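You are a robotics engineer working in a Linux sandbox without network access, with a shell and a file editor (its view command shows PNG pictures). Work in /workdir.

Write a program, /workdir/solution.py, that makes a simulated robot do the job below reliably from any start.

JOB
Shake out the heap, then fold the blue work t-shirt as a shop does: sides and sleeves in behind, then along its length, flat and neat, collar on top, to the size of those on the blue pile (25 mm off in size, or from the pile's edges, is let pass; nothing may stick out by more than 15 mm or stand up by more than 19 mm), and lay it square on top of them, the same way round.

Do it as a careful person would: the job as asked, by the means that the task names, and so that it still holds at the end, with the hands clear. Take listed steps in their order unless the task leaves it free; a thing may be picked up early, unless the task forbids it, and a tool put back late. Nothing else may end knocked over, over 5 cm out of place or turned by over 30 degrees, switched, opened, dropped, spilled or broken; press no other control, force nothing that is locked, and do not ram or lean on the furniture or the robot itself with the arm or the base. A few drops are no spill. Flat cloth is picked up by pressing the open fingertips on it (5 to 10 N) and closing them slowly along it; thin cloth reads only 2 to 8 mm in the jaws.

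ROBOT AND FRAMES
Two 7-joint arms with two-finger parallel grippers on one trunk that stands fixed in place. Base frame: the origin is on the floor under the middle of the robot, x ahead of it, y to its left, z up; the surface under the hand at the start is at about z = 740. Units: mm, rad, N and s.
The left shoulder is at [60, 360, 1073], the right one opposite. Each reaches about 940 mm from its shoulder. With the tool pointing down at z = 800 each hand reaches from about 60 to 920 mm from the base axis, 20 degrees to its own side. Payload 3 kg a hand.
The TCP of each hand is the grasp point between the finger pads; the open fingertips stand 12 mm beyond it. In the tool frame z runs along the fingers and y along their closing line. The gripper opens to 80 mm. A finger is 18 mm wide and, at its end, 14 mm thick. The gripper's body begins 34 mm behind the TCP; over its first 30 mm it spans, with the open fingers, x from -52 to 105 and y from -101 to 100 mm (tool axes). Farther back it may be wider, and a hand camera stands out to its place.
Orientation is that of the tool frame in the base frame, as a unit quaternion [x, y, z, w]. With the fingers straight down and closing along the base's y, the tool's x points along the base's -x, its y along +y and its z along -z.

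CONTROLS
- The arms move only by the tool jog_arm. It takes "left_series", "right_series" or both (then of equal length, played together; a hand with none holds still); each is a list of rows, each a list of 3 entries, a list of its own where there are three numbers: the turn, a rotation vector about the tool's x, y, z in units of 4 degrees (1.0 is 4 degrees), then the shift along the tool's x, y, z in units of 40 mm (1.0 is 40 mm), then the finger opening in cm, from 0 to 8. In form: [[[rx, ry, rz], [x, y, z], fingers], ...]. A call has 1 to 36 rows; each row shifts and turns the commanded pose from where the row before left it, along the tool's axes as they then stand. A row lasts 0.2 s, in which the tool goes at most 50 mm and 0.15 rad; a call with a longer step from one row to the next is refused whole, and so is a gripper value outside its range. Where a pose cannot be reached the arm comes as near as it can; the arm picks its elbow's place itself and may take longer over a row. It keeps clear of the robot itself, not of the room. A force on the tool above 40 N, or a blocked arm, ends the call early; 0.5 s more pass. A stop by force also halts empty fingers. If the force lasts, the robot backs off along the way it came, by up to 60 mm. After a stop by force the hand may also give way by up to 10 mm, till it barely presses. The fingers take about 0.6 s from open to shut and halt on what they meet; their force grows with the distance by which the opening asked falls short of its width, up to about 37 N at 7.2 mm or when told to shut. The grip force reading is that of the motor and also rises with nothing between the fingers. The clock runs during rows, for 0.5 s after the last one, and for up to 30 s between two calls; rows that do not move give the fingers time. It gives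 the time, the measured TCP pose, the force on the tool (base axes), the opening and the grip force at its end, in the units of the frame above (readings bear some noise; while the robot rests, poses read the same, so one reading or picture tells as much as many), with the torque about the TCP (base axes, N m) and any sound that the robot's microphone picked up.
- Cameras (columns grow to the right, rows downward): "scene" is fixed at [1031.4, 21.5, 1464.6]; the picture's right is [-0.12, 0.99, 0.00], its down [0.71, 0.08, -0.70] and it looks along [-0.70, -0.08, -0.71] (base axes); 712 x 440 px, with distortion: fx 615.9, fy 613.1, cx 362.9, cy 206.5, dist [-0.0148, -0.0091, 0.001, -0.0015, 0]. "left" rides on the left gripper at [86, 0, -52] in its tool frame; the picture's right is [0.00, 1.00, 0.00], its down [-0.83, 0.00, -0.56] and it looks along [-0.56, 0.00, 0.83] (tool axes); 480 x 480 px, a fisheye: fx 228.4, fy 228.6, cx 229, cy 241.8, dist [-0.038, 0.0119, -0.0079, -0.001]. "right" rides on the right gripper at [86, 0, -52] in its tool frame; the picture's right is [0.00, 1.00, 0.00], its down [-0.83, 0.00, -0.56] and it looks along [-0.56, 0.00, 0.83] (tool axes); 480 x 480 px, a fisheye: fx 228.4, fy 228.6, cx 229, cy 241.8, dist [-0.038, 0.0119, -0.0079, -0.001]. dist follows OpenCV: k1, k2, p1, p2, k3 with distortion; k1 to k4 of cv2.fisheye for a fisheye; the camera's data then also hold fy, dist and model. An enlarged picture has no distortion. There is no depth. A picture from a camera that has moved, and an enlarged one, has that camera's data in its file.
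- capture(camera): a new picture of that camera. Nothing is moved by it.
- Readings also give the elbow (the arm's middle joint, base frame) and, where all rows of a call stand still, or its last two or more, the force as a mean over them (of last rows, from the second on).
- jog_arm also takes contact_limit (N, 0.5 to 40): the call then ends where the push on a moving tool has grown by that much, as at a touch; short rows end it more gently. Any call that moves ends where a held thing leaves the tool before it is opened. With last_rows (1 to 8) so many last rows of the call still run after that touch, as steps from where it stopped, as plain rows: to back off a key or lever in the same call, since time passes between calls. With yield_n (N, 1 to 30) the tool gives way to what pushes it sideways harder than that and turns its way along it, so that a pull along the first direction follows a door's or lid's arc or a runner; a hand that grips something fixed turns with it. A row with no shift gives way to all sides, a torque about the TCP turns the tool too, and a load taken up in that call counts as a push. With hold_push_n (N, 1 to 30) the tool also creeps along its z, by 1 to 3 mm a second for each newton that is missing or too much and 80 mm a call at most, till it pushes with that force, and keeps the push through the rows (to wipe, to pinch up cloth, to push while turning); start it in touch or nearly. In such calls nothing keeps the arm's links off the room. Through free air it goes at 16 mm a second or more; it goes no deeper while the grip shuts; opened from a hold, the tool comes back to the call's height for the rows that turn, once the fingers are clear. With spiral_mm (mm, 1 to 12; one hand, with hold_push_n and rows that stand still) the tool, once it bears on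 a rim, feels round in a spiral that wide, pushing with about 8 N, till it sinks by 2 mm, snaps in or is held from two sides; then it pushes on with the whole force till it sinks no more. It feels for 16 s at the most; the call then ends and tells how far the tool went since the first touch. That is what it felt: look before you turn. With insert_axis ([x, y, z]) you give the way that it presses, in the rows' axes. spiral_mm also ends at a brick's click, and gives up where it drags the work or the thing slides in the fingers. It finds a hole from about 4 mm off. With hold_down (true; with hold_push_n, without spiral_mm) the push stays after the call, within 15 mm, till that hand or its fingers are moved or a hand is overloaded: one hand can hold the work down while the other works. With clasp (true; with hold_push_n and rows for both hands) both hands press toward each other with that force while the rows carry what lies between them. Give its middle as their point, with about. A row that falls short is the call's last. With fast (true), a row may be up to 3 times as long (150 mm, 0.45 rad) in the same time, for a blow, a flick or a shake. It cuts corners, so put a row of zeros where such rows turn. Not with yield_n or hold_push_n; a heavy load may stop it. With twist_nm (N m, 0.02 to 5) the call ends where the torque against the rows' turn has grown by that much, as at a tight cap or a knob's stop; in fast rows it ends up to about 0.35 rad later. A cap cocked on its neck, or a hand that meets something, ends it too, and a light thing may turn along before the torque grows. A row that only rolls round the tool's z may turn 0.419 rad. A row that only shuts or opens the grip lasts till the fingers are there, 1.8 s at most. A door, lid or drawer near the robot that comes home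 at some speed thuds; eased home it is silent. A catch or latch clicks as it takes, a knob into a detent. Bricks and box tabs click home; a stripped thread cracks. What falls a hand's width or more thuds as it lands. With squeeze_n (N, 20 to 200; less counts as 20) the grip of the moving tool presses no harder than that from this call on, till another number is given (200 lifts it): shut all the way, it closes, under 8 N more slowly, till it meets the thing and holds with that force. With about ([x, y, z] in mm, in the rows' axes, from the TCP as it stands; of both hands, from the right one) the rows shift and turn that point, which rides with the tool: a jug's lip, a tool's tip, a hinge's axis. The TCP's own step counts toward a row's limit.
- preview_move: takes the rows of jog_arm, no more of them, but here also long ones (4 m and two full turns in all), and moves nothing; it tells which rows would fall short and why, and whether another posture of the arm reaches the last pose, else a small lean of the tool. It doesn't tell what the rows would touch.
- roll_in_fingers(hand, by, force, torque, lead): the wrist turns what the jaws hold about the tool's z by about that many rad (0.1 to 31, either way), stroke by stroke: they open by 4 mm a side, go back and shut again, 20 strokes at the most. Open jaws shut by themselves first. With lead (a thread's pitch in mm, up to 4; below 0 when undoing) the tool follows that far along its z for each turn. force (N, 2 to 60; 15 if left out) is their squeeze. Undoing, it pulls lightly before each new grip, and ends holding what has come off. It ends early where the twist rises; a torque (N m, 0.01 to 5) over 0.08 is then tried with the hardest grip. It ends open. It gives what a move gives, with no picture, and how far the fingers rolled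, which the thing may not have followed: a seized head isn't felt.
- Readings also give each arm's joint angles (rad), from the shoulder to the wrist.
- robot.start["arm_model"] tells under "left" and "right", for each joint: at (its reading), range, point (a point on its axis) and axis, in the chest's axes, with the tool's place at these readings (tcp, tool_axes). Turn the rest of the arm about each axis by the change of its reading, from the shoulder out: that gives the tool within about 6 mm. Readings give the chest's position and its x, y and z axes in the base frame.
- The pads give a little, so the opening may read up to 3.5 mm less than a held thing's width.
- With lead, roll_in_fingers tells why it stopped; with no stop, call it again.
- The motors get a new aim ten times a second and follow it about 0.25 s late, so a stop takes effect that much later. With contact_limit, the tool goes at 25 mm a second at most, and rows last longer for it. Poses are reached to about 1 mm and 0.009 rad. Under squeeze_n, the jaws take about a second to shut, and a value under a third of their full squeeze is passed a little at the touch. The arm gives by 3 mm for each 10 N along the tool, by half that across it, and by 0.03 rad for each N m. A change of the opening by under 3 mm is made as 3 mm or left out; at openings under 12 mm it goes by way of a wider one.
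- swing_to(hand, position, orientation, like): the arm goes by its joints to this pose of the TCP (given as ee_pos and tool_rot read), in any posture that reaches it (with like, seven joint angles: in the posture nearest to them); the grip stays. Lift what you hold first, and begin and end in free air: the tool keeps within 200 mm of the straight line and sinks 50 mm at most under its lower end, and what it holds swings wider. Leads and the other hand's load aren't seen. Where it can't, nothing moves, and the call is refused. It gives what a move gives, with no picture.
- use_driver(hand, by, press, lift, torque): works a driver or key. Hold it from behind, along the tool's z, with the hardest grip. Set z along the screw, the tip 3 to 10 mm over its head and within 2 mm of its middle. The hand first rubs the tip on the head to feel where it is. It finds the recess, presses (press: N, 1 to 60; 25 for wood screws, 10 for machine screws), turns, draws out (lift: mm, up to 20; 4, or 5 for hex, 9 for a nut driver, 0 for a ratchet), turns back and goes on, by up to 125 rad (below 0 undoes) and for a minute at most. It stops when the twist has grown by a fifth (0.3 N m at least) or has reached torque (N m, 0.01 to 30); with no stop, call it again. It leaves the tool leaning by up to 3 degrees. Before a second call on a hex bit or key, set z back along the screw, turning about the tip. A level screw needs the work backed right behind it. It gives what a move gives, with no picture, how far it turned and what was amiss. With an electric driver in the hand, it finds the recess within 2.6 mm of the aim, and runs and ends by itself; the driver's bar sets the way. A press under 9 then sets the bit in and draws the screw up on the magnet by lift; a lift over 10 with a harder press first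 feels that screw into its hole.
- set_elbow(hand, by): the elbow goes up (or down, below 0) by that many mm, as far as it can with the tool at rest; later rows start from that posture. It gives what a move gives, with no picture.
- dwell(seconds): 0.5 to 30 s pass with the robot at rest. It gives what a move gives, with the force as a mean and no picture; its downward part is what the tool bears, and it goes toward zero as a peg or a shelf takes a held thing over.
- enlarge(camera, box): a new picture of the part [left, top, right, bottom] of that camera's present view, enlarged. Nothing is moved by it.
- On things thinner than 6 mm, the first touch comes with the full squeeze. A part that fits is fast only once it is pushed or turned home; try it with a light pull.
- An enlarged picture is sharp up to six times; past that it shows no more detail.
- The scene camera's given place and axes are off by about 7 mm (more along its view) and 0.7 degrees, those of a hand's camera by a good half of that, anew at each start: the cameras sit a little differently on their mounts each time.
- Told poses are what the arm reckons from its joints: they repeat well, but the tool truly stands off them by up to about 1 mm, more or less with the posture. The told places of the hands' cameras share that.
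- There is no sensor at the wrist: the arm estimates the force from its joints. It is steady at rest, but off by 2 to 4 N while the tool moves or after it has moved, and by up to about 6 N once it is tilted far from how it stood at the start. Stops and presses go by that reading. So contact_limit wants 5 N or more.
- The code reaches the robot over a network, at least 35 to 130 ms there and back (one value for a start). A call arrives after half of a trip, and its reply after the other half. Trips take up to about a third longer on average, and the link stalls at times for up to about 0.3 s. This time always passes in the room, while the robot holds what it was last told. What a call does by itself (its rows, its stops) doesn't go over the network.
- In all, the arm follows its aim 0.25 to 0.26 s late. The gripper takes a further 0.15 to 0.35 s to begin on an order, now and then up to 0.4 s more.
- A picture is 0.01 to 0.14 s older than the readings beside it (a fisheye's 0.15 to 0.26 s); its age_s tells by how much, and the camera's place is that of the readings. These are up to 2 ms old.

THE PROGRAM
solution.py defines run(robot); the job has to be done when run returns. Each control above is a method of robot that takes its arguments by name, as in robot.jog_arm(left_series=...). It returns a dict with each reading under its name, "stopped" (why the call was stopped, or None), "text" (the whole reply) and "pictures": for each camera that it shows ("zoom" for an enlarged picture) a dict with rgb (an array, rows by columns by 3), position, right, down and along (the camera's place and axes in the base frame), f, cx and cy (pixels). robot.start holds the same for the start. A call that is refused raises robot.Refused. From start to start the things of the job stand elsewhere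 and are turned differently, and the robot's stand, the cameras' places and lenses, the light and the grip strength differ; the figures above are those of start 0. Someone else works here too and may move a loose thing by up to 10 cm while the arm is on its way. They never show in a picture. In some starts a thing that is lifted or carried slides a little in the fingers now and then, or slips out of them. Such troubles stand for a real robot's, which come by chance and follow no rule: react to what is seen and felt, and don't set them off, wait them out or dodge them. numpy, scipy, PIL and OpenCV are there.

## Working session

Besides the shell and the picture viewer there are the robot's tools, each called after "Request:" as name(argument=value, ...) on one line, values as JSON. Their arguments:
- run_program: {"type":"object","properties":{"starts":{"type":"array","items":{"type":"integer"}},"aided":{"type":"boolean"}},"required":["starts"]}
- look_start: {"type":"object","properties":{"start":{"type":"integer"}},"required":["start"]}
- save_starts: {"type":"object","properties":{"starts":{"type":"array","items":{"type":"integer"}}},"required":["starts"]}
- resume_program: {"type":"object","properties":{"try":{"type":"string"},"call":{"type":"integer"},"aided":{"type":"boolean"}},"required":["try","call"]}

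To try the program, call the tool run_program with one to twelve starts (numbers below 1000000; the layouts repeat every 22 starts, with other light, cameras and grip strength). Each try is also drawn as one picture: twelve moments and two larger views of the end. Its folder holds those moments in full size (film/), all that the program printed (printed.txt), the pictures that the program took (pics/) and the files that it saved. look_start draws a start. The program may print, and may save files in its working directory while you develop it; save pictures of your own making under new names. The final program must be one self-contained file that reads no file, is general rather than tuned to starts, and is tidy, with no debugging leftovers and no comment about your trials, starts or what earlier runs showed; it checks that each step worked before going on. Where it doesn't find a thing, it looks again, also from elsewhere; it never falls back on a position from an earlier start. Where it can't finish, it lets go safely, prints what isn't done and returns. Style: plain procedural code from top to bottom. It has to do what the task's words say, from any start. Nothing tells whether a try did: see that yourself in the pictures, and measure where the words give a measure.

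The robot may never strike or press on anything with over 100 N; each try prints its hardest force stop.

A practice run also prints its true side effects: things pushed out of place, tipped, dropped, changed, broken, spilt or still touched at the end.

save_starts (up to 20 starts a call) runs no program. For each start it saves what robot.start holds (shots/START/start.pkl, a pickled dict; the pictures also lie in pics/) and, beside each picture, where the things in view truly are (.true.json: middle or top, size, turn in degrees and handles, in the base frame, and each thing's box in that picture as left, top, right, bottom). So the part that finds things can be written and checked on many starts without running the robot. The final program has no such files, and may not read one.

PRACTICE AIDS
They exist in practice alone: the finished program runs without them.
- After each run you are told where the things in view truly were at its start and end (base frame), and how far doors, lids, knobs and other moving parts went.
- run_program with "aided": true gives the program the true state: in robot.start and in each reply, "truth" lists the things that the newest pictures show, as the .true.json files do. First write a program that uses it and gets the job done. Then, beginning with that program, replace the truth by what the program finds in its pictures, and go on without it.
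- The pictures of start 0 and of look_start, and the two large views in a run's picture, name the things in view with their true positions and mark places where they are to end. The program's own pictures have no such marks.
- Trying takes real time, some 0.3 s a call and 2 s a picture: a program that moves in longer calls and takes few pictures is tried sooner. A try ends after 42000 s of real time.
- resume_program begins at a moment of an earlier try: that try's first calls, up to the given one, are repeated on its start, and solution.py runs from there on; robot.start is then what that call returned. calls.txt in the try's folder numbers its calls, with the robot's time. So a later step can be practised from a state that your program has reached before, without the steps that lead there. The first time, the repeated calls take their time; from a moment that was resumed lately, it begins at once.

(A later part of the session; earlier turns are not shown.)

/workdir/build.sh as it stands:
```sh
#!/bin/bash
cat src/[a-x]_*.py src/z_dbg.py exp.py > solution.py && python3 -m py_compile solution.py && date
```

```bash
cd /workdir && cat src/e_pile.py src/f_run.py src/z_dbg.py; cat exp.py
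```

```text
# ---------------------------------------------------------------- onto the pile

def laying_reach(centre, yaw):
    """How far the left hand has to reach to lay the shirt on a pile that stands so."""
    return reach("left", centre + turned([125, 110], yaw))


def pile_station(collar_y):
    """The middle and yaw that bring the pile beside a folded shirt with its collar there.

    A pushed board slides square to its edge, so it can go along an arc and come back the same way."""
    home, home_yaw, breadth = state["pile"], state["pile_yaw"], state["pile_size"][1]
    options = []
    for bend in range(-12, 23, 2):
        centre = home
        for _ in range(3):
            corners = vec(0, breadth) + max(state["near"], 300) - centre[0]
            y = collar_y - breadth / 2 - 75 - np.max(corners * np.tan(np.radians(home_yaw + bend)))
            centre = vec(home[0] - (y - home[1]) * np.tan(np.radians(home_yaw + bend / 2)), y)
        nearest = min((centre + turned([-175, side], home_yaw + bend))[0] for side in (-110, 110))
        cost = laying_reach(centre, home_yaw + bend) + 3 * max(300 - nearest, 0) + abs(bend)
        options.append((cost, centre, home_yaw + bend))
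    return min(options, key=lambda option: option[0])[1:]


def collar_station():
    """Where the folded shirt's collar has to lie for the left hand to reach over the pile beside it."""
    last = min(state["left"] + 60 - state["pile_size"][0], -70)
    return next((y for y in np.arange(-180, last, 5) if laying_reach(*pile_station(y)) < 815), last)


def find_board(height):
    """The middle and yaw of the pile as it stands now."""
    centre, yaw, _ = find_pile(state["pile_now"], height)
    state["pile_now"] = centre
    mark_pile(centre, yaw)
    return centre, yaw


def push_board(goal, side, pitch, height):
    """Pushes the board by its left (side 1) or right (side -1) edge along an arc; gives the pile's middle and yaw."""
    centre, yaw = find_board(height)
    for _ in range(3):
        distance = side * (centre - goal) @ turned([0, 1], yaw)
        if distance < 12:
            break
        bend = np.clip(2 * (heading(side * (centre - goal)) - 90 - yaw), -distance / 11, distance / 11)
        distance /= np.cos(np.radians(bend / 2))
        path = []
        for share, gap in [(0, 30)] + [(share, 4) for share in np.linspace(0, 1, 7)] + [(1, 35)]:
            middle = centre - turned([0, side * share * distance], yaw + share * bend / 2)
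            spots = middle + turned([(-along, side * (BOARD_EDGE + gap)) for along in range(0, 121, 5)], yaw + share * bend)
            spot = spots[np.argmin(np.maximum(reach("right", spots), 772))]
            path.append((*spot, 4.2, yaw + share * bend - 90 * side, pitch, 80, 0))
        above = (*path[0][:2], height + 110, *path[0][3:])
        untwist("right", above, max(side, 0))
        move(500, right=above)
        move(200, right=(None, None, 18))
        play(route(100, right=path[0]), contact_limit=20)
        state["pile_now"] = goal
        play(route(130, 0, route(80, right=path[1]), right=path[2:]))
        move(300, right=(None, None, height + 130))
        centre, yaw = find_board(height)
    dbg("pushed", off=centre - goal, yaw=yaw, home_yaw=state["pile_yaw"])
    require(np.linalg.norm(centre - goal) < 40, "the board did not go where it was pushed")
    return centre, yaw


def lay_on_pile(spots, yaw, hang, centre, pile_yaw):
    """Lifts the folded shirt by its shoulders, turns its front to the robot and lays it away over the pile."""
    span = np.linalg.norm(spots["left"] - spots["right"])
    start = (spots["left"] + spots["right"]) / 2

    def both(xy, height, yaw, roll=0.0):
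        return in_line("left", "right", span, xy, height, yaw, roll)

    pinch(64, 7, 110, left=(spots["left"], yaw, NEAR_PITCH, 11), right=(spots["right"], yaw, FAR_PITCH, 11))
    back, up, across = turned([0, 1], yaw), turned([1, 0], pile_yaw), pile_yaw - 90
    fold = centre - state["pile_size"][0] / 2 * up
    hang -= 48      # the part that the fingers have gathered
    clear = hang + PILE_TOP + 45
    carry(through(200, 1, None, both(start + 20 * back, 100, yaw), both(start + 80 * back, 230, yaw - 10),
                  both(start + 120 * back, clear, yaw - 35), both((start + fold) / 2 + [0, 40], clear, across + 15),
                  both(fold, clear, across)))
    dbg_watch("over")
    end = fold + hang * up
    carry(through(120, 0, None, both(fold, PILE_TOP + hang, across), both(fold + 0.3 * hang * up, PILE_TOP + 0.88 * hang, across),
                  both(fold + 0.6 * hang * up, PILE_TOP + 0.63 * hang, across), both(end - 50 * up, PILE_TOP + 100, across, -5),
                  both(end - 12 * up, PILE_TOP + 45, across, -10), both(end, PILE_TOP + 14, across, -15)))
    dbg("down")
    let_go(30, 120, left=45 * up, right=45 * up)
    move(500, left=(480, 250, 330, 0, 0, 80, 0))


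# ---------------------------------------------------------------- the job

def put_down():
    """Lowers whatever the hands hold onto the free part of the table, lets go and draws them clear."""
    for hand in HANDS:
        take_up(hand)
    holding = [hand for hand in HANDS if holds(hand)]
    if holding and max(place(hand)[2] for hand in holding) > 120:
        middle = vec(state["near"] + 230, (state["left"] + state["pile_left"]) / 2)
        spread = {"left": 140, "right": -140} if len(holding) == 2 else {holding[0]: 0}
        free = {h: (None, None, 300) for h in HANDS if h not in holding}
        if free:
            move(400, **{h: [goal, (450, SHOULDER[h][1] * 1.3, 300, 0, 0, 80, 0)] for h, goal in free.items()})
        move(300, **{h: [(*(middle + [0, spread[h]]), max(place(h)[2], 250)), (None, None, 110)] for h in holding})
    let_go(60, 30, left=(0, 0), right=(0, 0))
    move(400, **{hand: (None, None, max(place(hand)[2], 260)) for hand in HANDS})


def attempt():
    """Does the whole job once, from the shirt as it lies."""
    middle = fold_far_side(*spread_face_down())
    spots, yaw, hang, collar_y = measure_packet(fold_length(middle, collar_station()))
    state["pile_bound"] = collar_y - 15
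    dbg_views("packet", "left", (spots["left"] + spots["right"]) / 2 + [0, 100])
    move(500, left=(480, 300, 330, 0, 0, 80, 0))
    state["pile"], state["pile_yaw"] = find_board(PILE_TOP)
    centre, pile_yaw = push_board(pile_station(min(collar_y, -60))[0], -1, 4, PILE_TOP)
    lay_on_pile(spots, yaw, hang, centre, pile_yaw)
    dbg_views("pile", "right", centre, pile_yaw)
    push_board(state["pile"], 1, 9, PILE_TOP + 30)


def run(robot):
    begin(robot)
    survey()
    for _ in range(DBG["attempts"]):
        try:
            attempt()
            break
        except Setback as setback:
            print("Starting again:", setback)
            dbg("!! setback " + str(setback), "scene")
            put_down()
    move(400, **{hand: (480, SHOULDER[hand][1], 330, 0, 0, 80, 0) for hand in HANDS})
    dbg("end", true=thing("folded") + thing("board"))
import time, pickle
DBG={"t0":time.time(),"n":0,"k":0,"attempts":1,"force":22,"speed":120}
def log(*a):
    with open("log.txt","a") as f: print(*a,file=f)
def truth():
    for t in state["reply"].get("truth", []):
        if t["name"].startswith("blue work"): DBG["truth"]=t
    return DBG.get("truth")
def thing(name):
    return [(ints(t["centre"]),t["yaw"]+90) for t in state["reply"].get("truth",[]) if name in t["name"]]
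def ints(v): return np.round(np.asarray(v,float)).astype(int).tolist()
def dbg_keep(pictures):
    DBG["k"]+=1; pickle.dump((pictures,{k:v for k,v in state.items() if k not in ("robot","reply")},state["reply"].get("truth")),open(f"k{DBG['k']:02d}.pkl","wb"))
def dbg_reply(paths):
    r=state["reply"]; s=f"   jog t={r['time']:.1f} rows={len(next(iter(paths.values())))}"
    for h in paths:
        p,R=state["pose"][h]; q,Q=measured(h)
        s+=f" | {h[0]} {ints(q)} err={ints(q-p)} {np.degrees((R.inv()*Q).magnitude()):.1f}deg F={ints(r[h+'_force'])} w={width(h)} q={np.round(r[h+'_joint angles'],1).tolist()}"
    extra=[l for l in r["text"].split("\n") if l and not l.startswith(("time","left_","right_","chest","left joints","right joints")) and "so far" not in l]
    log(s, "!! "+r["stopped"] if r["stopped"] else "", *["!! "+e for e in extra if e!=r["stopped"]])
def dbg(tag,*cams, **kw):
    r=state["reply"]; t=truth()
    log(f"[{tag}] t={r['time']:.1f} wall={time.time()-DBG['t0']:.0f}", *[f"{k}={np.round(np.asarray(v,float),1).tolist() if isinstance(v,(np.ndarray,float,np.floating)) else v}" for k,v in kw.items()], *([ "own",ints(t["own_corners"]),"neck",ints(t["neck"]),"top",t["top_z"],"open",t["lies_open"]] if t else []))
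    for c in cams: dbg_img(tag.split()[-1]+"_"+c, state["robot"].capture(camera=c)["pictures"][c]["rgb"])
def dbg_watch(tag): dbg(tag,"scene")
def dbg_views(tag,hand,c,yaw=None,h=240):
    P=[]
    for dx,dy in ((60,100),(60,0),(60,-100),(150,0),(-10,0)):
        move(600,rest=2,**{hand:(c[0]+dx,c[1]+dy,h,0,-12,80,0)}); P.append(capture(hand))
    pickle.dump((P,c,state["reply"].get("truth")),open(f"views_{tag}.pkl","wb")); dbg("views",true=thing("folded"))
def dbg_img(tag,rgb,mask=None,pts=(),lines=()):
    im=np.ascontiguousarray(rgb[...,::-1]); DBG["n"]+=1
    px=lambda p:(int(round((MAP_Y-p[1])/CELL)),int(round((MAP_X-p[0])/CELL)))
    if mask is not None: cv2.drawContours(im,cv2.findContours(mask.astype("u1"),cv2.RETR_EXTERNAL,cv2.CHAIN_APPROX_NONE)[0],-1,(0,255,0),1)
    for p in pts: cv2.circle(im,px(p),3,(0,0,255),-1)
    for l in lines: cv2.polylines(im,[np.array([px(p) for p in l])],False,(0,255,255),1)
    cv2.imwrite(f"d{DBG['n']:02d}_{tag}.png",im)
FULL=np.vstack([SIDE[:-1],[(230,0),(-230,0)],(SIDE[:-1]*[-1,1])[::-1]])
def synth(poly):
    m=np.zeros(MAP_SHAPE,np.uint8); cv2.fillPoly(m,[np.round(np.c_[(MAP_Y-poly[:,1])/CELL,(MAP_X-poly[:,0])/CELL]).astype(np.int32)],1)
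    rim=max(cv2.findContours(m,cv2.RETR_EXTERNAL,cv2.CHAIN_APPROX_NONE)[0],key=len)[:,0]
    return np.zeros(MAP_SHAPE+(3,),np.uint8),m>0,XY[rim[:,1],rim[:,0]].astype(float)
def dry_late(first=True):
    G=globals(); cur={}
    G["shirt_in"]=lambda *a: synth(cur['p']); G["holds"]=lambda h:True
    real=G["pinch"]
    def pinch_(*a,**k):
        real(*a,**k)
        if "next" in cur: cur['p']=cur.pop("next")
    G["pinch"]=pinch_
    near,left=state["near"],state["left"]; end=max(near+25,320); y=min(left-45,(left+state["pile_left"]+640)/2)
    P=FULL.copy(); P[:,1]*=678/665; P[:,0]=np.minimum(P[:,0],138)
    cur['p']=on_table(vec(end-20+138,y+15,-90),P)
    view,_,rim=synth(cur['p'])
    look(left=vec(end+250,y-140),right=vec(end+250,y-480))
    mid=fold_far_side(view,rim)
    P[:,0]=np.maximum(P[:,0],-138); cur['p']=on_table(vec(end-20+138,y+15,-90),P)
    cy=collar_station(); cur["next"]=on_table(vec(end-20+138,cy+678,-90),P)
    mid=fold_length(mid,cy)
    P[:,1]=np.maximum(P[:,1],678-353); cur['p']=on_table(vec(end-20+138,cy+678,-90),P)
    spots,yaw,hang,cy=measure_packet(mid); state["pile_bound"]=cy-15
    move(500, left=(480, 300, 330, 0, 0, 80, 0))
    centre,pile_yaw=push_board(pile_station(cy)[0],-1,4,PILE_TOP)
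    lay_on_pile(spots,yaw,hang,centre,pile_yaw)
    push_board(state["pile"],1,9,PILE_TOP)
def run(robot):
    begin(robot); survey()
    c=truth()["centre"]
    move(500,left=(400,520,330,0,0),right=[(c[0]-30,c[1]-230,200,90,0,80),(None,None,8)])
    move(300,right=[(min(c[0]-40,560),min(state["left"]+60,290),12),(None,None,300)])
    move(500,right=(500,-300,330,0)); robot.dwell(seconds=1)
    try: dry_late()
    except Setback as e: log("!! SETBACK",e)
    dbg("end", true=thing("folded") + thing("board"))
```

```bash
cd /workdir && cp exp.py exp024.py && : > exp.py && ./build.sh && cat lg.py grid.py hm.py
```

```text
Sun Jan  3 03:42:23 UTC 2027
import sys,re
for f in sys.argv[2:]:
    print('===',f); L=open(f'runs/{f}/log.txt').read().split('\n'); t0=float(sys.argv[1])
    for l in L:
        m=re.search(r't=([\d.]+)',l)
        if m and float(m.group(1))<t0: continue
        l=re.sub(r' own .*','',l); l=re.sub(r' q=\[[^\]]*\]','',l); l=re.sub(r' wall=\d+','',l); l=l.replace('(the readings are from after the stop); the commanded pose is now the measured one','').replace('   jog ','  ').replace(', ',',')
        print(l[:330])
import sys,cv2,numpy as np,glob,os
# grid.py cols width files... ; table maps (500x800) are cropped
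cols,w=int(sys.argv[1]),int(sys.argv[2]); ims=[]
for f in sys.argv[3:]:
    im=cv2.imread(f)
    if im is None: continue
    if im.shape[0]==500 and im.shape[1] in (800,850): im=im[70:490,60:620] if "pile" not in f else im[70:490,280:840]
    h=int(w*0.75); s=min(w/im.shape[1],h/im.shape[0]); im=cv2.resize(im,None,fx=s,fy=s,interpolation=cv2.INTER_AREA if s<1 else cv2.INTER_CUBIC)
    c=np.zeros((h,w,3),'u1'); c[:im.shape[0],:im.shape[1]]=im[:h,:w]
    cv2.putText(c,f.replace('runs/','').replace('start','s')[:-4],(3,13),0,0.42,(0,255,255),1); ims.append(c)
while len(ims)%cols: ims.append(np.zeros_like(ims[0]))
cv2.imwrite('m.png',np.vstack([np.hstack(ims[i:i+cols]) for i in range(0,len(ims),cols)]))
import sys,pickle
exec(open('src/a_core.py').read())
def hmap(P,c,lo,hi,half=230,cell=2.0,win=5):
    n=int(2*half/cell); r,k=np.indices((n,n),dtype=np.float32); xy=np.stack([c[0]+half-cell*r,c[1]+half-cell*k],-1)
    H=np.arange(lo,hi,2.0); cost=[]; col=[]
    for h in H:
        pts=np.concatenate([xy,np.full((n,n,1),TABLE+h)],-1); G=[];W=[];C=[]
        for p in P:
            rgb,seen=sample(p,pts); g=np.log(rgb.astype('f4').sum(2)+20); w=cv2.erode(seen.astype('u1'),np.ones((15,15))).astype('f4')
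            G.append(cv2.GaussianBlur(g,(0,0),0.9)-cv2.GaussianBlur(g,(0,0),5)); W.append(w); C.append(rgb*seen[...,None])
        G=np.array(G);W=np.array(W); N=W.sum(0); m=(G*W).sum(0)/np.maximum(N,1)
        v=((G-m)**2*W).sum(0)/np.maximum(N-1,1); e=(G**2*W).sum(0)/np.maximum(N,1)
        cost.append(np.where(N>1,cv2.GaussianBlur(v,(0,0),win)/(cv2.GaussianBlur(e,(0,0),win)+1e-6),1)); col.append(np.sum(C,0,dtype='f4')/np.maximum(np.sum([x.any(2) for x in C],0),1)[...,None])
    cost=np.array(cost); i=cost.argmin(0); col=np.array(col)
    return H[i],cost.min(0),np.take_along_axis(col,i[None,...,None],0)[0].astype('u1')
def show(f,lo,hi):
    P,c,t=pickle.load(open(f,'rb')); h,q,col=hmap(P,c,lo,hi)
    im=cv2.applyColorMap(np.clip((h-lo-6)/55*255,0,255).astype('u1'),cv2.COLORMAP_JET); im[blueness(col)<0.1]//=4
    im=cv2.resize(im,None,fx=3,fy=3,interpolation=0); col=cv2.resize(np.clip(col[...,::-1]*1.4,0,255).astype('u1'),None,fx=3,fy=3,interpolation=cv2.INTER_CUBIC)
    for r in range(10,230,15):
        for k in range(10,230,15):
            if blueness(col[...,::-1])[3*r,3*k]>0.15: cv2.putText(im,str(int(h[r,k]-lo-6)),(3*k-8,3*r+4),0,0.4,(0,0,0),1)
    return np.hstack([col,im])
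if __name__=='__main__':
    a=sys.argv[1:]; cv2.imwrite('m.png',np.vstack([show(f,*( (41,115) if 'pile' in f else (-6,66))) for f in a]))
```

Request:
run_program(starts=[4,5,0,19,8,3], aided=true)

```text
start 4: the program ran to its end; ended at 93 s after 46 calls; force stops 0; side effects: none; picture: runs/025_start4/film.png
truly, at the start (base frame, mm): blue work t-shirt middle [607.0, -131.0, 784.0], its own corners (two of the hem, then the upper outer ends) [[598.0, -37.0, 744.0], [627.0, -142.0, 742.0], [478.0, -53.0, 752.0], [667.0, -62.0, 741.0]], the middle of its top edge [577.0, -243.0, 744.0], 12% lying open
truly, at the end (base frame, mm): blue work t-shirt middle [531.0, -361.0, 748.0], its own corners (two of the hem, then the upper outer ends) [[362.0, 44.0, 744.0], [379.0, -397.0, 746.0], [868.0, -541.0, 744.0], [507.0, -483.0, 748.0]], the middle of its top edge [496.0, -621.0, 742.0], 54% lying open
Starting again: the shirt did not come to lie open

start 5: the program ran to its end; ended at 88 s after 44 calls; force stops 0; side effects: none; picture: runs/025_start5/film.png
truly, at the start (base frame, mm): blue work t-shirt middle [496.0, 8.0, 784.0], its own corners (two of the hem, then the upper outer ends) [[475.0, 101.0, 744.0], [517.0, 0.0, 742.0], [358.0, 71.0, 752.0], [547.0, 84.0, 741.0]], the middle of its top edge [479.0, -106.0, 744.0], 12% lying open
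truly, at the end (base frame, mm): blue work t-shirt middle [470.0, -160.0, 749.0], its own corners (two of the hem, then the upper outer ends) [[326.0, 216.0, 742.0], [310.0, -186.0, 764.0], [813.0, -333.0, 744.0], [464.0, -279.0, 741.0]], the middle of its top edge [444.0, -430.0, 742.0], 55% lying open; folded blue t-shirt middle [465.0, -664.0, 777.0], turned -88.0 degrees; folded blue t-shirt middle [482.0, -658.0, 757.0], turned -91.0 degrees
Starting again: the shirt did not come to lie open

start 0: the program ran to its end; ended at 85 s after 45 calls; force stops 0; side effects: none; picture: runs/025_start0/film.png
truly, at the start (base frame, mm): blue work t-shirt middle [649.0, -9.0, 784.0], its own corners (two of the hem, then the upper outer ends) [[631.0, 84.0, 744.0], [669.0, -18.0, 742.0], [513.0, 58.0, 752.0], [702.0, 65.0, 741.0]], the middle of its top edge [628.0, -123.0, 744.0], 12% lying open
truly, at the end (base frame, mm): blue work t-shirt middle [593.0, -214.0, 746.0], its own corners (two of the hem, then the upper outer ends) [[411.0, 164.0, 742.0], [749.0, 59.0, 750.0], [904.0, -421.0, 748.0], [555.0, -349.0, 741.0]], the middle of its top edge [536.0, -502.0, 742.0], 69% lying open
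Starting again: the shirt did not come to lie open

start 19: the program ran to its end; ended at 87 s after 45 calls; force stops 0; side effects: none; picture: runs/025_start19/film.png
truly, at the start (base frame, mm): blue work t-shirt middle [543.0, -5.0, 784.0], its own corners (two of the hem, then the upper outer ends) [[504.0, 81.0, 744.0], [565.0, -9.0, 742.0], [396.0, 27.0, 752.0], [578.0, 80.0, 741.0]], the middle of its top edge [551.0, -121.0, 744.0], 12% lying open
truly, at the end (base frame, mm): blue work t-shirt middle [491.0, -319.0, 748.0], its own corners (two of the hem, then the upper outer ends) [[314.0, 75.0, 742.0], [374.0, -354.0, 781.0], [815.0, -506.0, 749.0], [456.0, -435.0, 741.0]], the middle of its top edge [446.0, -578.0, 742.0], 57% lying open
Starting again: the shirt did not come to lie open

start 8: the program ran to its end; ended at 91 s after 45 calls; force stops 0; side effects: none; picture: runs/025_start8/film.png
truly, at the start (base frame, mm): blue work t-shirt middle [673.0, 89.0, 784.0], its own corners (two of the hem, then the upper outer ends) [[627.0, 173.0, 744.0], [695.0, 87.0, 742.0], [523.0, 111.0, 752.0], [701.0, 176.0, 741.0]], the middle of its top edge [689.0, -25.0, 744.0], 12% lying open
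truly, at the end (base frame, mm): blue work t-shirt middle [586.0, -124.0, 748.0], its own corners (two of the hem, then the upper outer ends) [[411.0, 235.0, 742.0], [682.0, -36.0, 755.0], [905.0, -313.0, 749.0], [555.0, -268.0, 742.0]], the middle of its top edge [535.0, -404.0, 742.0], 62% lying open; folded blue t-shirt middle [624.0, -615.0, 777.0], turned -96.0 degrees; folded blue t-shirt middle [640.0, -617.0, 757.0], turned -99.0 degrees; shirt board middle [631.0, -612.0, 744.0], turned -98.0 degrees
Starting again: the shirt did not come to lie open

start 3: the program ran to its end; ended at 295 s after 139 calls; force stops 0; side effects: none; picture: runs/025_start3/film.png
truly, at the start (base frame, mm): blue work t-shirt middle [585.0, 31.0, 784.0], its own corners (two of the hem, then the upper outer ends) [[567.0, 124.0, 744.0], [605.0, 22.0, 742.0], [449.0, 98.0, 752.0], [638.0, 105.0, 741.0]], the middle of its top edge [564.0, -83.0, 744.0], 12% lying open
truly, at the end (base frame, mm): blue work t-shirt middle [488.0, -735.0, 802.0], its own corners (two of the hem, then the upper outer ends) [[651.0, -674.0, 804.0], [634.0, -806.0, 808.0], [467.0, -730.0, 792.0], [526.0, -732.0, 793.0]], the middle of its top edge [642.0, -761.0, 802.0], 28% lying open
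```

```bash
cd /workdir && ls runs | tail -8 && python3 lg.py 0 025_start4 025_start0 && ls runs/025_start4 runs/025_start3
```

```text
024_start4
024_start6
025_start0
025_start19
025_start3
025_start4
025_start5
025_start8
=== 025_start4
  t=1.8 rows=6 | l [493,120,1142] err=[0,0,0] 0.2deg F=[1,0,0] w=80.0 | r [543,-720,1142] err=[0,0,0] 0.1deg F=[-1,0,-1] w=80.0 
  t=4.3 rows=9 | r [548,-781,1052] err=[1,0,0] 0.2deg F=[0,0,-2] w=80.0 | l [613,-229,1051] err=[-1,0,-1] 0.5deg F=[0,2,-1] w=80.0 
  t=6.8 rows=9 | r [619,-854,1052] err=[-1,0,0] 0.2deg F=[1,1,-2] w=80.0 | l [688,-156,1052] err=[0,0,0] 0.4deg F=[0,1,0] w=80.0 
[calibrate] t=6.8 hand=right match=99.6 offset=[4.5,-1.5]
[calibrate] t=6.8 hand=left match=93.7 offset=[0.0,0.0]
  t=8.1 rows=3 | r [620,-854,1089] err=[0,0,0] 0.3deg F=[2,0,-1] w=80.0 
[pile] t=8.1 centre=[545.1,-862.8] yaw=1.4 size=[337.0,269.5] true=[([550,-863,777],1.0),([567,-857,757],-1.0),([556,-859,744],0.0)]
[survey] t=8.1 near=344.0 left=80.0 pile_left=-702.0
  t=11.5 rows=9 | l [451,478,1051] err=[1,-2,-1] 0.3deg F=[-2,0,0] w=80.0 
  t=14.1 rows=10 | r [658,-110,1078] err=[1,0,-4] 0.4deg F=[0,0,-1] w=80.0 
[sleeve?] t=14.1 fit=[64.8,-137.0,23.4] miss=12.5
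[sleeve?] t=14.1 fit=[1050.5,183.4,-167.2] miss=11.4
  t=15.7 rows=4 | r [489,-80,911] err=[0,-1,-1] 0.3deg F=[2,0,-1] w=59.6 
[close] t=15.7 off=7.3
  t=17.4 rows=5 | r [489,-78,771] err=[0,0,0] 0.3deg F=[0,0,-1] w=59.6 
  t=26.9 rows=0 | r [490,-78,755] err=[1,1,-16] 0.3deg F=[0,0,10] w=7.1 
[pinched] t=26.9
  t=32.4 rows=24 | r [517,-50,1537] err=[3,0,-5] 0.4deg F=[-1,-2,-3] w=6.5 
[hang] t=32.4
  t=37.3 rows=18 | r [516,-610,1222] err=[2,0,0] 0.3deg F=[0,0,-1] w=6.3 | l [571,-29,1042] err=[-3,1,0] 0.3deg F=[0,0,0] w=80.0 
[tail] t=37.3 end=[557.2,-145.2] out=[0.0,1.0]
  t=39.2 rows=6 | l [558,-165,761] err=[0,0,0] 0.2deg F=[0,-1,0] w=50.4 
  t=43.4 rows=0 | l [558,-166,755] err=[0,-1,-6] 0.2deg F=[-2,0,7] w=4.8 
[pinched] t=43.4
  t=48.1 rows=21 | l [733,61,966] err=[-1,1,-6] 0.2deg F=[1,0,-1] w=4.6 | r [754,-498,814] err=[0,2,2] 0.3deg F=[0,0,0] w=6.3 
  t=50.1 rows=4 | r [754,-498,813] err=[0,2,1] 0.3deg F=[0,1,-2] w=54.8 
  t=51.2 rows=3 | r [754,-498,962] err=[0,2,0] 0.3deg F=[2,1,-2] w=54.8 
  t=53.0 rows=6 | r [587,-281,1043] err=[0,-1,1] 0.1deg F=[1,0,-1] w=79.8 
[third] t=53.0 fit=[1023.3,5.4,-135.9] miss=5.9
  t=55.0 rows=6 | r [486,-323,757] err=[0,1,0] 0.1deg F=[0,-1,-1] w=50.0 
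  t=63.4 rows=0 | r [487,-323,755] err=[1,1,-2] 0.5deg F=[1,1,8] w=4.2 
[pinched] t=63.4
  t=65.6 rows=8 | l [611,9,1352] err=[2,0,0] 0.2deg F=[1,0,-1] w=4.6 | r [612,-519,1349] err=[3,2,-3] 0.4deg F=[0,2,-2] w=4.2 
[span] t=65.6 span=530.0 pull=1.3
  t=66.3 rows=1 | r [609,-537,1352] err=[0,0,0] 0.2deg F=[0,0,-3] w=4.2 
[span] t=66.3 span=546.0 pull=0.4
  t=67.3 rows=1 | r [609,-554,1352] err=[0,-1,0] 0.2deg F=[0,0,-2] w=4.2 
[span] t=67.3 span=562.0 pull=0.1
  t=68.2 rows=1 | r [609,-569,1352] err=[0,0,0] 0.5deg F=[-1,1,-1] w=4.2 
  t=75.8 rows=28 | l [367,10,783] err=[-2,1,1] 0.2deg F=[1,0,1] w=4.4 | r [370,-567,781] err=[2,-3,-1] 0.2deg F=[0,0,-1] w=4.0 
[laid] t=75.8
  t=78.3 rows=4 | l [367,10,783] err=[-2,1,1] 0.2deg F=[2,0,0] w=29.4 | r [369,-567,781] err=[0,-3,-1] 0.2deg F=[0,1,-1] w=29.8 
  t=79.9 rows=3 | l [367,10,873] err=[-2,1,1] 0.2deg F=[-1,-1,0] w=29.4 | r [369,-592,871] err=[0,-3,-1] 0.2deg F=[0,0,-2] w=29.8 
  t=83.8 rows=0 | r [692,-471,1102] err=[0,0,0] 0.0deg F=[1,-1,-1] w=29.8 
  t=86.4 rows=9 | l [692,-133,1101] err=[0,-2,-1] 0.5deg F=[0,0,-1] w=80.0 | r [692,-471,1102] err=[0,0,0] 0.3deg F=[0,0,-2] w=79.8 
[print] t=86.4 area=0.0
[open] t=86.4 fit=[571.1,24.0,-95.9] miss=5.6 corner=[-283.3,401.0]
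[!! setback the shirt did not come to lie open] t=86.4
  t=88.4 rows=4 | l [692,-133,1101] err=[0,0,0] 0.1deg F=[0,0,-1] w=60.1 | r [692,-471,1102] err=[0,0,0] 0.0deg F=[0,0,-1] w=59.8 
  t=89.4 rows=2 | l [693,-132,1130] err=[1,0,-1] 0.2deg F=[0,0,-1] w=60.1 | r [693,-471,1130] err=[1,0,-1] 0.3deg F=[1,1,-3] w=59.8 
  t=90.3 rows=1 | l [692,-134,1132] err=[0,-1,1] 0.2deg F=[0,0,-1] w=60.1 | r [692,-471,1133] err=[0,0,2] 0.2deg F=[0,0,-2] w=59.8 
  t=93.1 rows=7 | l [480,361,1082] err=[0,1,0] 0.3deg F=[-1,0,-1] w=80.0 | r [481,-360,1082] err=[1,0,0] 0.4deg F=[0,0,-2] w=80.0 
[end] t=93.1 true=[]

=== 025_start0
  t=2.0 rows=7 | l [493,120,1142] err=[0,0,0] 0.3deg F=[0,0,-1] w=80.0 | r [543,-720,1142] err=[0,0,0] 0.1deg F=[-1,-2,0] w=80.0 
  t=4.3 rows=8 | r [606,-644,1053] err=[0,1,1] 0.2deg F=[-2,0,1] w=80.0 | l [644,-102,1053] err=[-1,-1,1] 0.3deg F=[1,0,1] w=80.0 
  t=6.6 rows=8 | r [678,-718,1051] err=[0,0,-1] 0.4deg F=[-1,-1,0] w=80.0 | l [717,-28,1052] err=[0,0,0] 0.2deg F=[-1,0,0] w=80.0 
[calibrate] t=6.6 hand=right match=99.8 offset=[-5.1,1.0]
[calibrate] t=6.6 hand=left match=99.4 offset=[-1.0,6.0]
  t=7.9 rows=3 | r [678,-717,1090] err=[0,0,1] 0.5deg F=[-1,-1,1] w=80.0 
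[pile] t=7.9 centre=[614.6,-713.7] yaw=7.0 size=[347.2,277.0] true=[([619,-714,777],7.0),([634,-700,757],5.0),([625,-709,744],6.0)]
[survey] t=7.9 near=384.0 left=174.0 pile_left=-531.9
  t=11.0 rows=7 | l [450,480,1050] err=[0,0,-2] 0.3deg F=[-1,0,-2] w=80.0 
  t=13.6 rows=10 | r [696,-16,1081] err=[-1,0,-1] 0.2deg F=[-1,-1,0] w=80.0 
[sleeve?] t=13.6 fit=[118.9,-107.8,33.4] miss=12.9
[sleeve?] t=13.6 fit=[1025.5,387.5,-156.8] miss=12.1
  t=15.3 rows=4 | r [522,36,913] err=[0,0,1] 0.1deg F=[-2,-1,0] w=60.1 
[close] t=15.3 off=1.6
  t=16.9 rows=5 | r [523,36,771] err=[1,0,0] 0.1deg F=[-1,-1,0] w=60.1 
  t=26.3 rows=0 | r [524,37,754] err=[1,1,-16] 0.3deg F=[-1,-1,8] w=6.6 
[pinched] t=26.3
  t=31.7 rows=24 | r [556,43,1538] err=[2,-1,-4] 0.4deg F=[-1,0,0] w=6.2 
[hang] t=31.7
  t=36.5 rows=17 | r [555,-515,1221] err=[1,1,-1] 0.3deg F=[-1,-1,-1] w=6.2 | l [614,64,1041] err=[0,0,-1] 0.3deg F=[0,0,0] w=80.0 
[tail] t=36.5 end=[592.3,-49.4] out=[0.2,1.0]
  t=38.4 rows=6 | l [590,-70,762] err=[1,-1,1] 0.4deg F=[1,2,0] w=49.9 
  t=42.5 rows=0 | l [592,-70,755] err=[3,-1,-6] 0.4deg F=[2,1,9] w=5.1 
[pinched] t=42.5
  t=47.6 rows=21 | l [771,156,968] err=[-3,2,-4] 0.3deg F=[0,0,0] w=5.1 | r [793,-403,812] err=[-1,3,0] 0.3deg F=[-1,-2,0] w=5.9 
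  t=49.5 rows=4 | r [793,-403,813] err=[-1,3,1] 0.5deg F=[-1,-2,0] w=55.4 
  t=50.7 rows=3 | r [793,-404,961] err=[-1,2,-1] 0.4deg F=[0,-1,-1] w=55.4 
  t=52.4 rows=6 | r [627,-186,1044] err=[0,0,2] 0.2deg F=[-1,-1,0] w=80.0 
[third] t=52.4 fit=[1065.6,100.1,-136.2] miss=7.0
  t=54.3 rows=6 | r [525,-226,757] err=[-1,0,0] 0.4deg F=[0,-1,1] w=50.3 
  t=62.1 rows=0 | r [527,-226,755] err=[1,-1,-2] 0.1deg F=[-1,-1,8] w=5.1 
[pinched] t=62.1
  t=64.3 rows=8 | l [649,128,1352] err=[0,-1,0] 0.5deg F=[0,0,-1] w=5.1 | r [650,-398,1350] err=[1,3,-2] 0.3deg F=[-2,0,-1] w=5.1 
[span] t=64.3 span=530.0 pull=-0.2
  t=65.0 rows=1 | r [648,-417,1352] err=[0,0,0] 0.5deg F=[-1,0,0] w=5.1 
[span] t=65.0 span=546.0 pull=0.5
  t=66.0 rows=2 | r [650,-434,1351] err=[1,-1,-1] 0.3deg F=[0,0,-1] w=5.1 
[span] t=66.0 span=562.0 pull=0.4
  t=66.9 rows=1 | r [649,-449,1352] err=[0,0,0] 0.2deg F=[-1,1,-1] w=5.1 
  t=73.4 rows=27 | l [412,128,780] err=[3,-1,-2] 0.5deg F=[0,0,1] w=4.7 | r [410,-442,782] err=[1,2,0] 0.4deg F=[-1,-1,0] w=5.1 
[laid] t=73.4
  t=75.4 rows=4 | l [413,128,780] err=[4,-1,-2] 0.4deg F=[-1,0,1] w=29.6 | r [410,-443,782] err=[1,1,0] 0.3deg F=[-1,-1,0] w=30.0 
  t=76.8 rows=3 | l [412,128,870] err=[3,-1,-2] 0.4deg F=[1,0,-1] w=29.6 | r [410,-469,871] err=[2,0,-1] 0.2deg F=[-1,0,0] w=30.0 
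  t=79.2 rows=9 | l [732,-12,1103] err=[0,-1,1] 0.3deg F=[-1,0,0] w=80.0 | r [731,-350,1103] err=[-1,1,1] 0.1deg F=[-1,-2,1] w=80.0 
[print] t=79.2 area=0.0
[open] t=79.2 fit=[614.2,140.0,-95.7] miss=3.1 corner=[-141.9,69.8]
[!! setback the shirt did not come to lie open] t=79.2
  t=81.3 rows=4 | l [732,-12,1102] err=[0,0,0] 0.2deg F=[-1,0,0] w=60.1 | r [731,-351,1103] err=[0,0,0] 0.0deg F=[-1,-2,1] w=60.1 
  t=82.2 rows=2 | l [732,-12,1131] err=[0,0,-2] 0.3deg F=[0,-1,-1] w=60.1 | r [731,-350,1133] err=[0,1,0] 0.1deg F=[0,0,0] w=60.1 
  t=83.0 rows=1 | l [731,-12,1134] err=[0,0,2] 0.3deg F=[0,-1,-1] w=60.1 | r [731,-351,1133] err=[0,-1,0] 0.1deg F=[-1,0,0] w=60.1 
  t=85.0 rows=6 | l [480,360,1080] err=[0,0,-2] 0.7deg F=[1,1,0] w=80.0 | r [480,-360,1082] err=[0,0,0] 0.2deg F=[0,-2,0] w=80.0 
[end] t=85.0 true=[]

runs/025_start3:
calls.txt
d01_pile.png
d02_pile.png
d03_heap.png
d04_close.png
d05_tail.png
d06_third.png
d07_open.png
d08_open.png
d09_facedown.png
d10_strip.png
d11_drawn.png
d12_drawn.png
d13_drawn.png
d14_aim.png
d15_aim.png
d16_packet.png
d17_pile.png
d18_pile.png
d19_pile.png
d20_over_scene.png
d21_pile.png
d22_pile.png
film
film.png
k01.pkl
k02.pkl
k03.pkl
k04.pkl
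k05.pkl
k06.pkl
k07.pkl
k08.pkl
k09.pkl
k10.pkl
k11.pkl
k12.pkl
k13.pkl
k14.pkl
k15.pkl
k16.pkl
log.txt
pics
printed.txt
solution.py
views_packet.pkl
views_pile.pkl

runs/025_start4:
calls.txt
d01_pile.png
d02_pile.png
d03_heap.png
d04_close.png
d05_tail.png
d06_third.png
d07_open.png
d08_open_scene.png
film
film.png
k01.pkl
k02.pkl
k03.pkl
k04.pkl
k05.pkl
k06.pkl
k07.pkl
log.txt
pics
printed.txt
solution.py
```

```bash
cd /workdir && python3 grid.py 4 420 $(for s in 4 5 0 19 8 3; do ls runs/025_start$s/d*_third.png | head -1; ls runs/025_start$s/d*_open.png | head -1; done)
```

```text
(no output)
```

View /workdir/m.png

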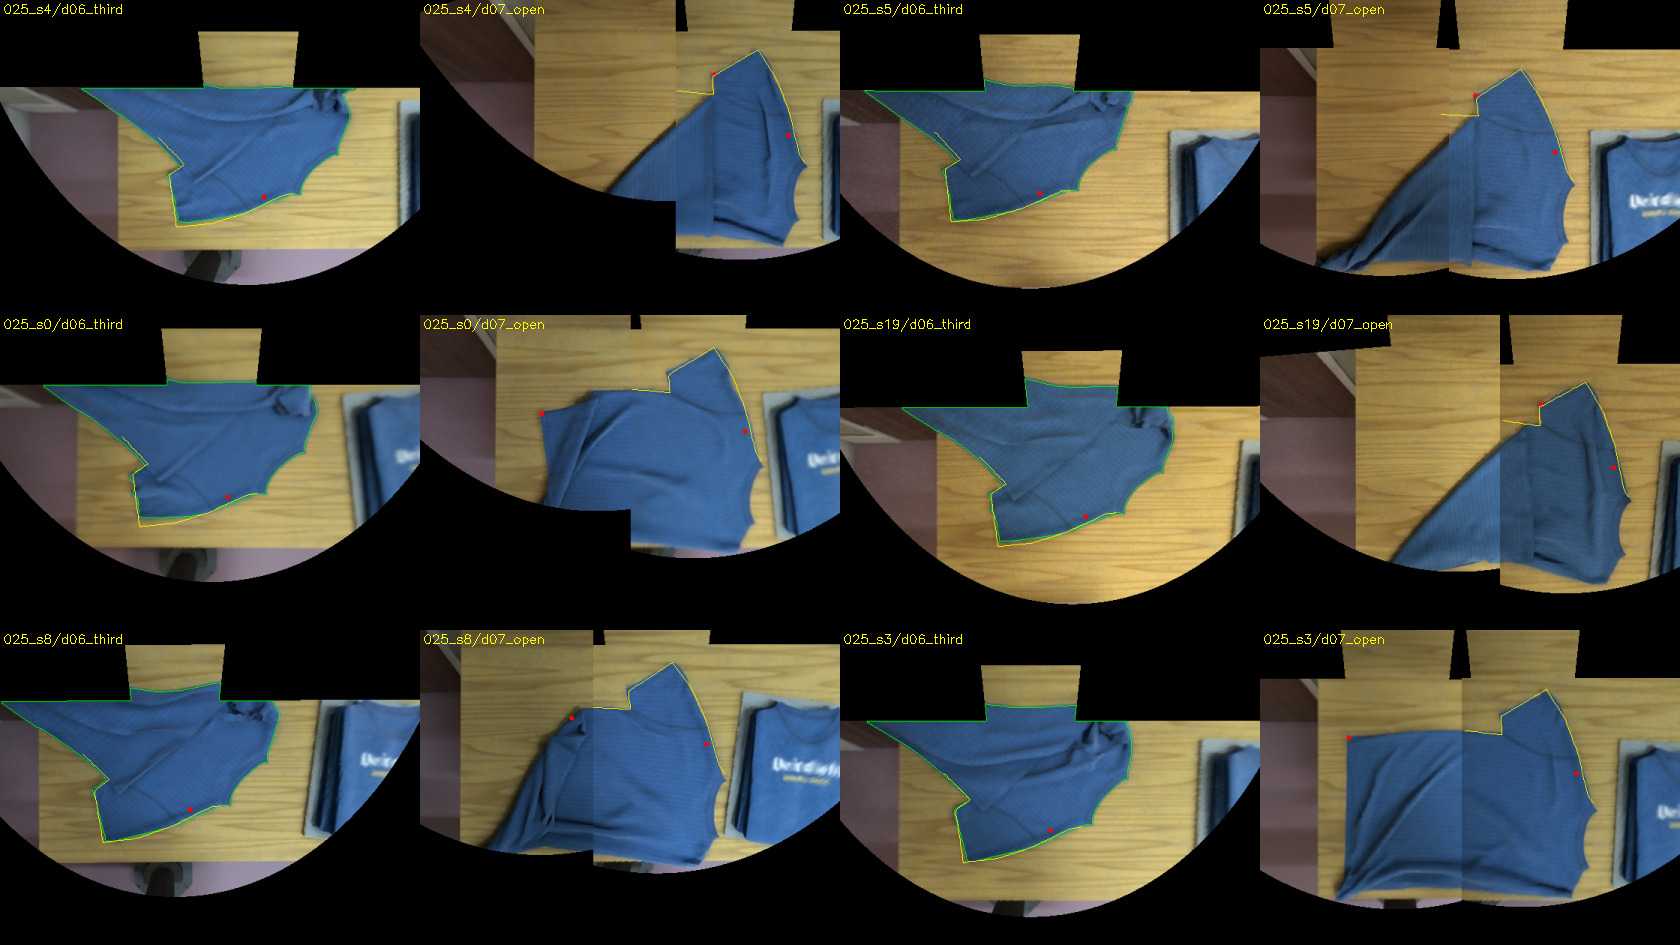

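View /workdir/runs/025_start5/film.png

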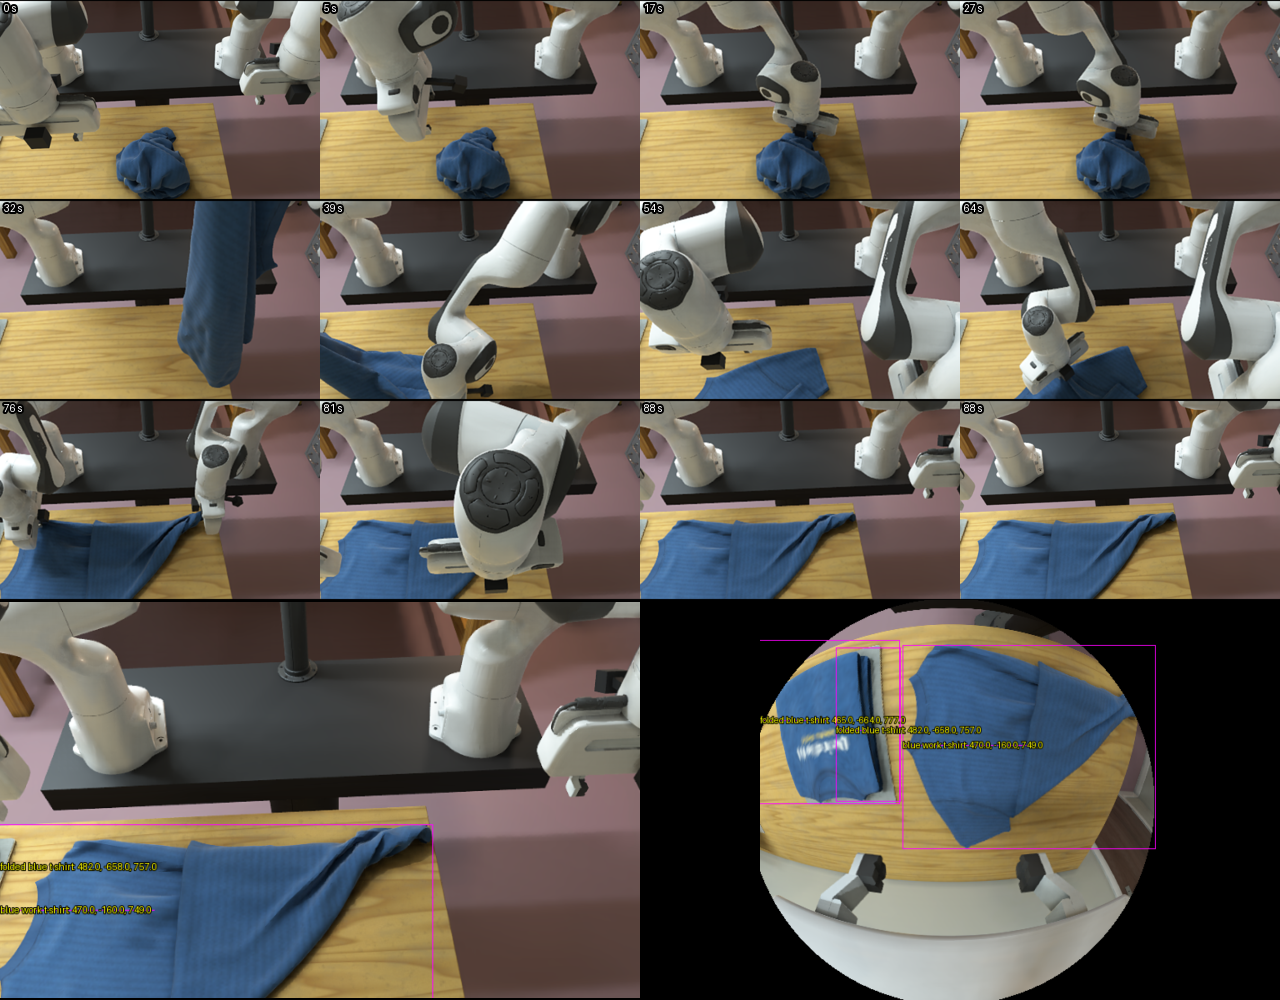

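```bash
cd /workdir && ls old old/src017 && cat old/src017/c_unfold.py && ls runs | tr '\n' ' '
```

```text
old:
src009
src011
src017

old/src017:
a_core.py
b_survey.py
c_unfold.py
d_fold.py
z_dbg.py


# ---------------------------------------------------------------- shaking out

def heap_tip():
    """Looks down on the heap and gives its most outstanding end and the way that it points."""
    middle = vec(state["near"] + 260, state["left"] - 170)
    for _ in range(3):
        view, mask, _ = shirt_in(look(330, left=(min(middle[0], 560) - 30, middle[1]))["left"], 8)
        points = XY[mask].astype(float)
        offset, middle = np.linalg.norm(points.mean(0) - middle), points.mean(0)
        if offset < 90:
            break
    end, outward = tip_of(points, np.linalg.norm(points - middle, axis=1))
    dbg_img("heap", view, mask, [end])
    return end, outward


def hold_by_diagonal():
    """Shakes the shirt out from one end and takes the end that then hangs lowest in the other hand."""
    near = state["near"]
    end, outward = heap_tip()
    move(500, right=(near + 200, -600, 330, 60, 0))
    pinch(60, 6, 140, left=(end - 22 * outward, np.clip(near_angle(heading(-outward), -70), -200, 60)))
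    x = max(near + 170, 500)
    rows = route(520, left=[(x, 20, 340, -20), (x, -40, 890, -40)])
    rows = route(700, 1, rows, left=[(x, -40, 790), (x, -40, 890)] * 2)
    play(route(300, 2, rows, left=(x, -230, 790)), fast=True)
    dbg("hang")
    move(300, rest=1, left=[(x, -120, 730), (x, 200, 560, -60), (x, 430, 470, -80)],
         right=[(None,), (None,), (x + 40, -170, 270, 60, -12)])
    view, mask, _ = shirt_in(capture("right"), 5)
    points = XY[mask].astype(float)
    end, outward = tip_of(points, -points[:, 1])
    dbg_img("tail", view, mask, [end]); dbg("tail", end=end, out=outward)
    pinch(50, 4, right=(end - 20 * outward, np.clip(near_angle(heading(-outward), 90), 30, 150)))


def hold_by_side():
    """Drags the diagonal over the table, so that a shoulder lies flat, and moves the left hand to it."""
    x, y = max(state["near"] + 80, 410), min(-380, state["left"] - 610)
    rows = route(450, 2, right=[(x + 60, place("right")[1] - 120, 290, 90), (x, y, 550, 90, 25)],
                 left=[(x + 60, y + 640, 550, -80), (x, y + 645, 550, -90, 25)])
    rows = route(350, 0, rows, right=[(x, y, 470), (x + 300, y, 220, 90, 10), (x + 310, y + 30, 220)],
                 left=[(x, y + 645, 470), (x + 300, y + 645, 220, -90, 10), (x + 330, y + 590, 60, -60, 0)])
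    play(rows, fast=True)
    let_go(55, 150, left=(0, 0))
    view, mask, rim = shirt_in(look(290, left=(x + 70, y + 370))["left"])
    fit, miss = fit_side(rim, -1, 125)
    spot = on_table(fit, (-138, 615))
    dbg_img("third", view, mask, [spot], [on_table(fit, side_points(-1))]); dbg("third", fit=fit, miss=miss)
    pinch(50, 2, left=(spot, near_angle(fit[2] + 180, -60)))


def tauten(steps=7):
    """Draws the hands apart until the cloth between them begins to pull."""
    def pull():
        return (state["reply"]["right_force"][1] - state["reply"]["left_force"][1]) / 2

    for _ in range(steps):
        log("   span", round(place("left")[1] - place("right")[1]), "pull", round(pull(), 1))
        if pull() > 3:
            break
        move(80, left=place("left") + [0, 7, 0], right=place("right") - [0, 7, 0])
    return place("left")[1] - place("right")[1]


def lay_sideways(span, yaw):
    """Hangs the shirt from its side, shakes it and drags it down onto the table toward the robot."""
    end = max(state["near"] + 15, 320)
    y = max(min(state["left"] - 75, 150), state["pile_left"] + 640)
    x = end + 260

    def both(x, height, spread):
        return {"left": (x, y, height, -90, 0), "right": (x, y - spread, height, yaw, 0)}

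    def through(speed, rest, after, *stations):
        return route(speed, rest, after, **{h: [s[h] for s in stations] for h in HANDS})

    if span is None:
        play(through(450, 0, None, both(x, 400, 440), both(x, 600, 515)), fast=True)
        span = tauten() - 10
        rows = None
    else:
        rows = through(350, 0, None, both(x + 30, 300, span), both(x, 600, span))
    rows = through(700, 1, rows, *[both(x, 510, span), both(x, 600, span)] * 2)
    far = min(end + 540, 885, state["near"] + 555)
    rows = through(300, 1, rows, both(far - 60, 540, span), both(far, 520, span))
    rows = through(250, 0, rows, both(far - 10, (far - end) / 1.12, span), both(end, 12 if yaw < 0 else 30, span))
    play(rows, fast=True)
    dbg("laid")
    let_go(left=(0, 25), right=(0, -20 if yaw < 0 else 0))
    return vec(end + 230, y - 300)


def look_along(middle):
    """The shirt's rim, each half as the nearer hand sees it."""
    pictures = look(left=middle + [0, 170], right=middle - [0, 170])
    views = {h: shirt_in(pictures[h]) for h in HANDS}
    rim = np.vstack([views["left"][2][views["left"][2][:, 1] > middle[1]],
                     views["right"][2][views["right"][2][:, 1] <= middle[1]]])
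    view = np.where(XY[..., 1:] > middle[1], views["left"][0], views["right"][0])
    return view, rim


def hem_corner(rim, up):
    """The far corner of the hem of a shirt that lies with its collar to the left."""
    out = turned(up, -90)
    scores = rim @ (out - up)
    return rim[scores > scores.max() - 3].mean(0)


def hold_by_fold_line(middle):
    """Takes the shirt, lying face up, at both ends of the line on which its far side is to be folded."""
    view, rim = look_along(middle)
    fit, miss = fit_side(rim, 1, 90, 30)
    up = turned([1, 0], fit[2])
    out = turned(up, -90)
    shoulder = on_table(fit, (136, 616))
    corner = hem_corner(rim, up)
    edge = rim[(np.abs((rim - corner) @ out + 92) < 12) & ((rim - corner) @ up < 120)]
    hem = edge.mean(0) + 15 * up
    dbg_img("faceup", view, None, [shoulder, corner, hem], [on_table(fit, side_points(1))]); dbg("faceup", fit=fit, miss=miss, span=np.linalg.norm(shoulder - hem))
    yaw = heading(shoulder - hem) - 180
    pinch(50, 2, left=(shoulder, yaw), right=(hem, yaw))
    return np.linalg.norm(shoulder - hem)
004_start0 005_start0 005_start22 005_start44 006_start0 006_start1 006_start10 006_start11 006_start2 006_start3 006_start4 006_start5 006_start6 006_start7 006_start8 006_start9 007_start0 007_start1 007_start2 007_start3 007_start5 007_start6 008_start7 009_start0 009_start1 009_start2 009_start3 009_start5 009_start6 010_start0 010_start1 010_start3 010_start4 010_start5 010_start8 011_start0 011_start1 011_start2 011_start3 011_start5 011_start6 012_start3 013_start3 014_start3 015_start3 016_start3 017_start0 017_start1 017_start10 017_start11 017_start2 017_start3 017_start4 017_start5 017_start6 017_start7 017_start8 017_start9 018_start0 018_start10 018_start4 018_start5 018_start7 018_start8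 019_start0 019_start1 019_start10 019_start4 019_start5 019_start8 020_start0 020_start1 020_start10 020_start4 020_start5 020_start8 021_start0 021_start1 021_start10 021_start4 021_start5 021_start8 022_start0 022_start12 022_start13 022_start14 022_start15 022_start16 022_start17 022_start18 022_start19 022_start4 022_start5 022_start8 023_start12 023_start14 023_start15 023_start18 023_start19 023_start2 023_start20 023_start21 023_start4 023_start5 023_start7 023_start9 024_start11 024_start12 024_start2 024_start3 024_start4 024_start6 025_start0 025_start19 025_start3 025_start4 025_start5 025_start8 
```

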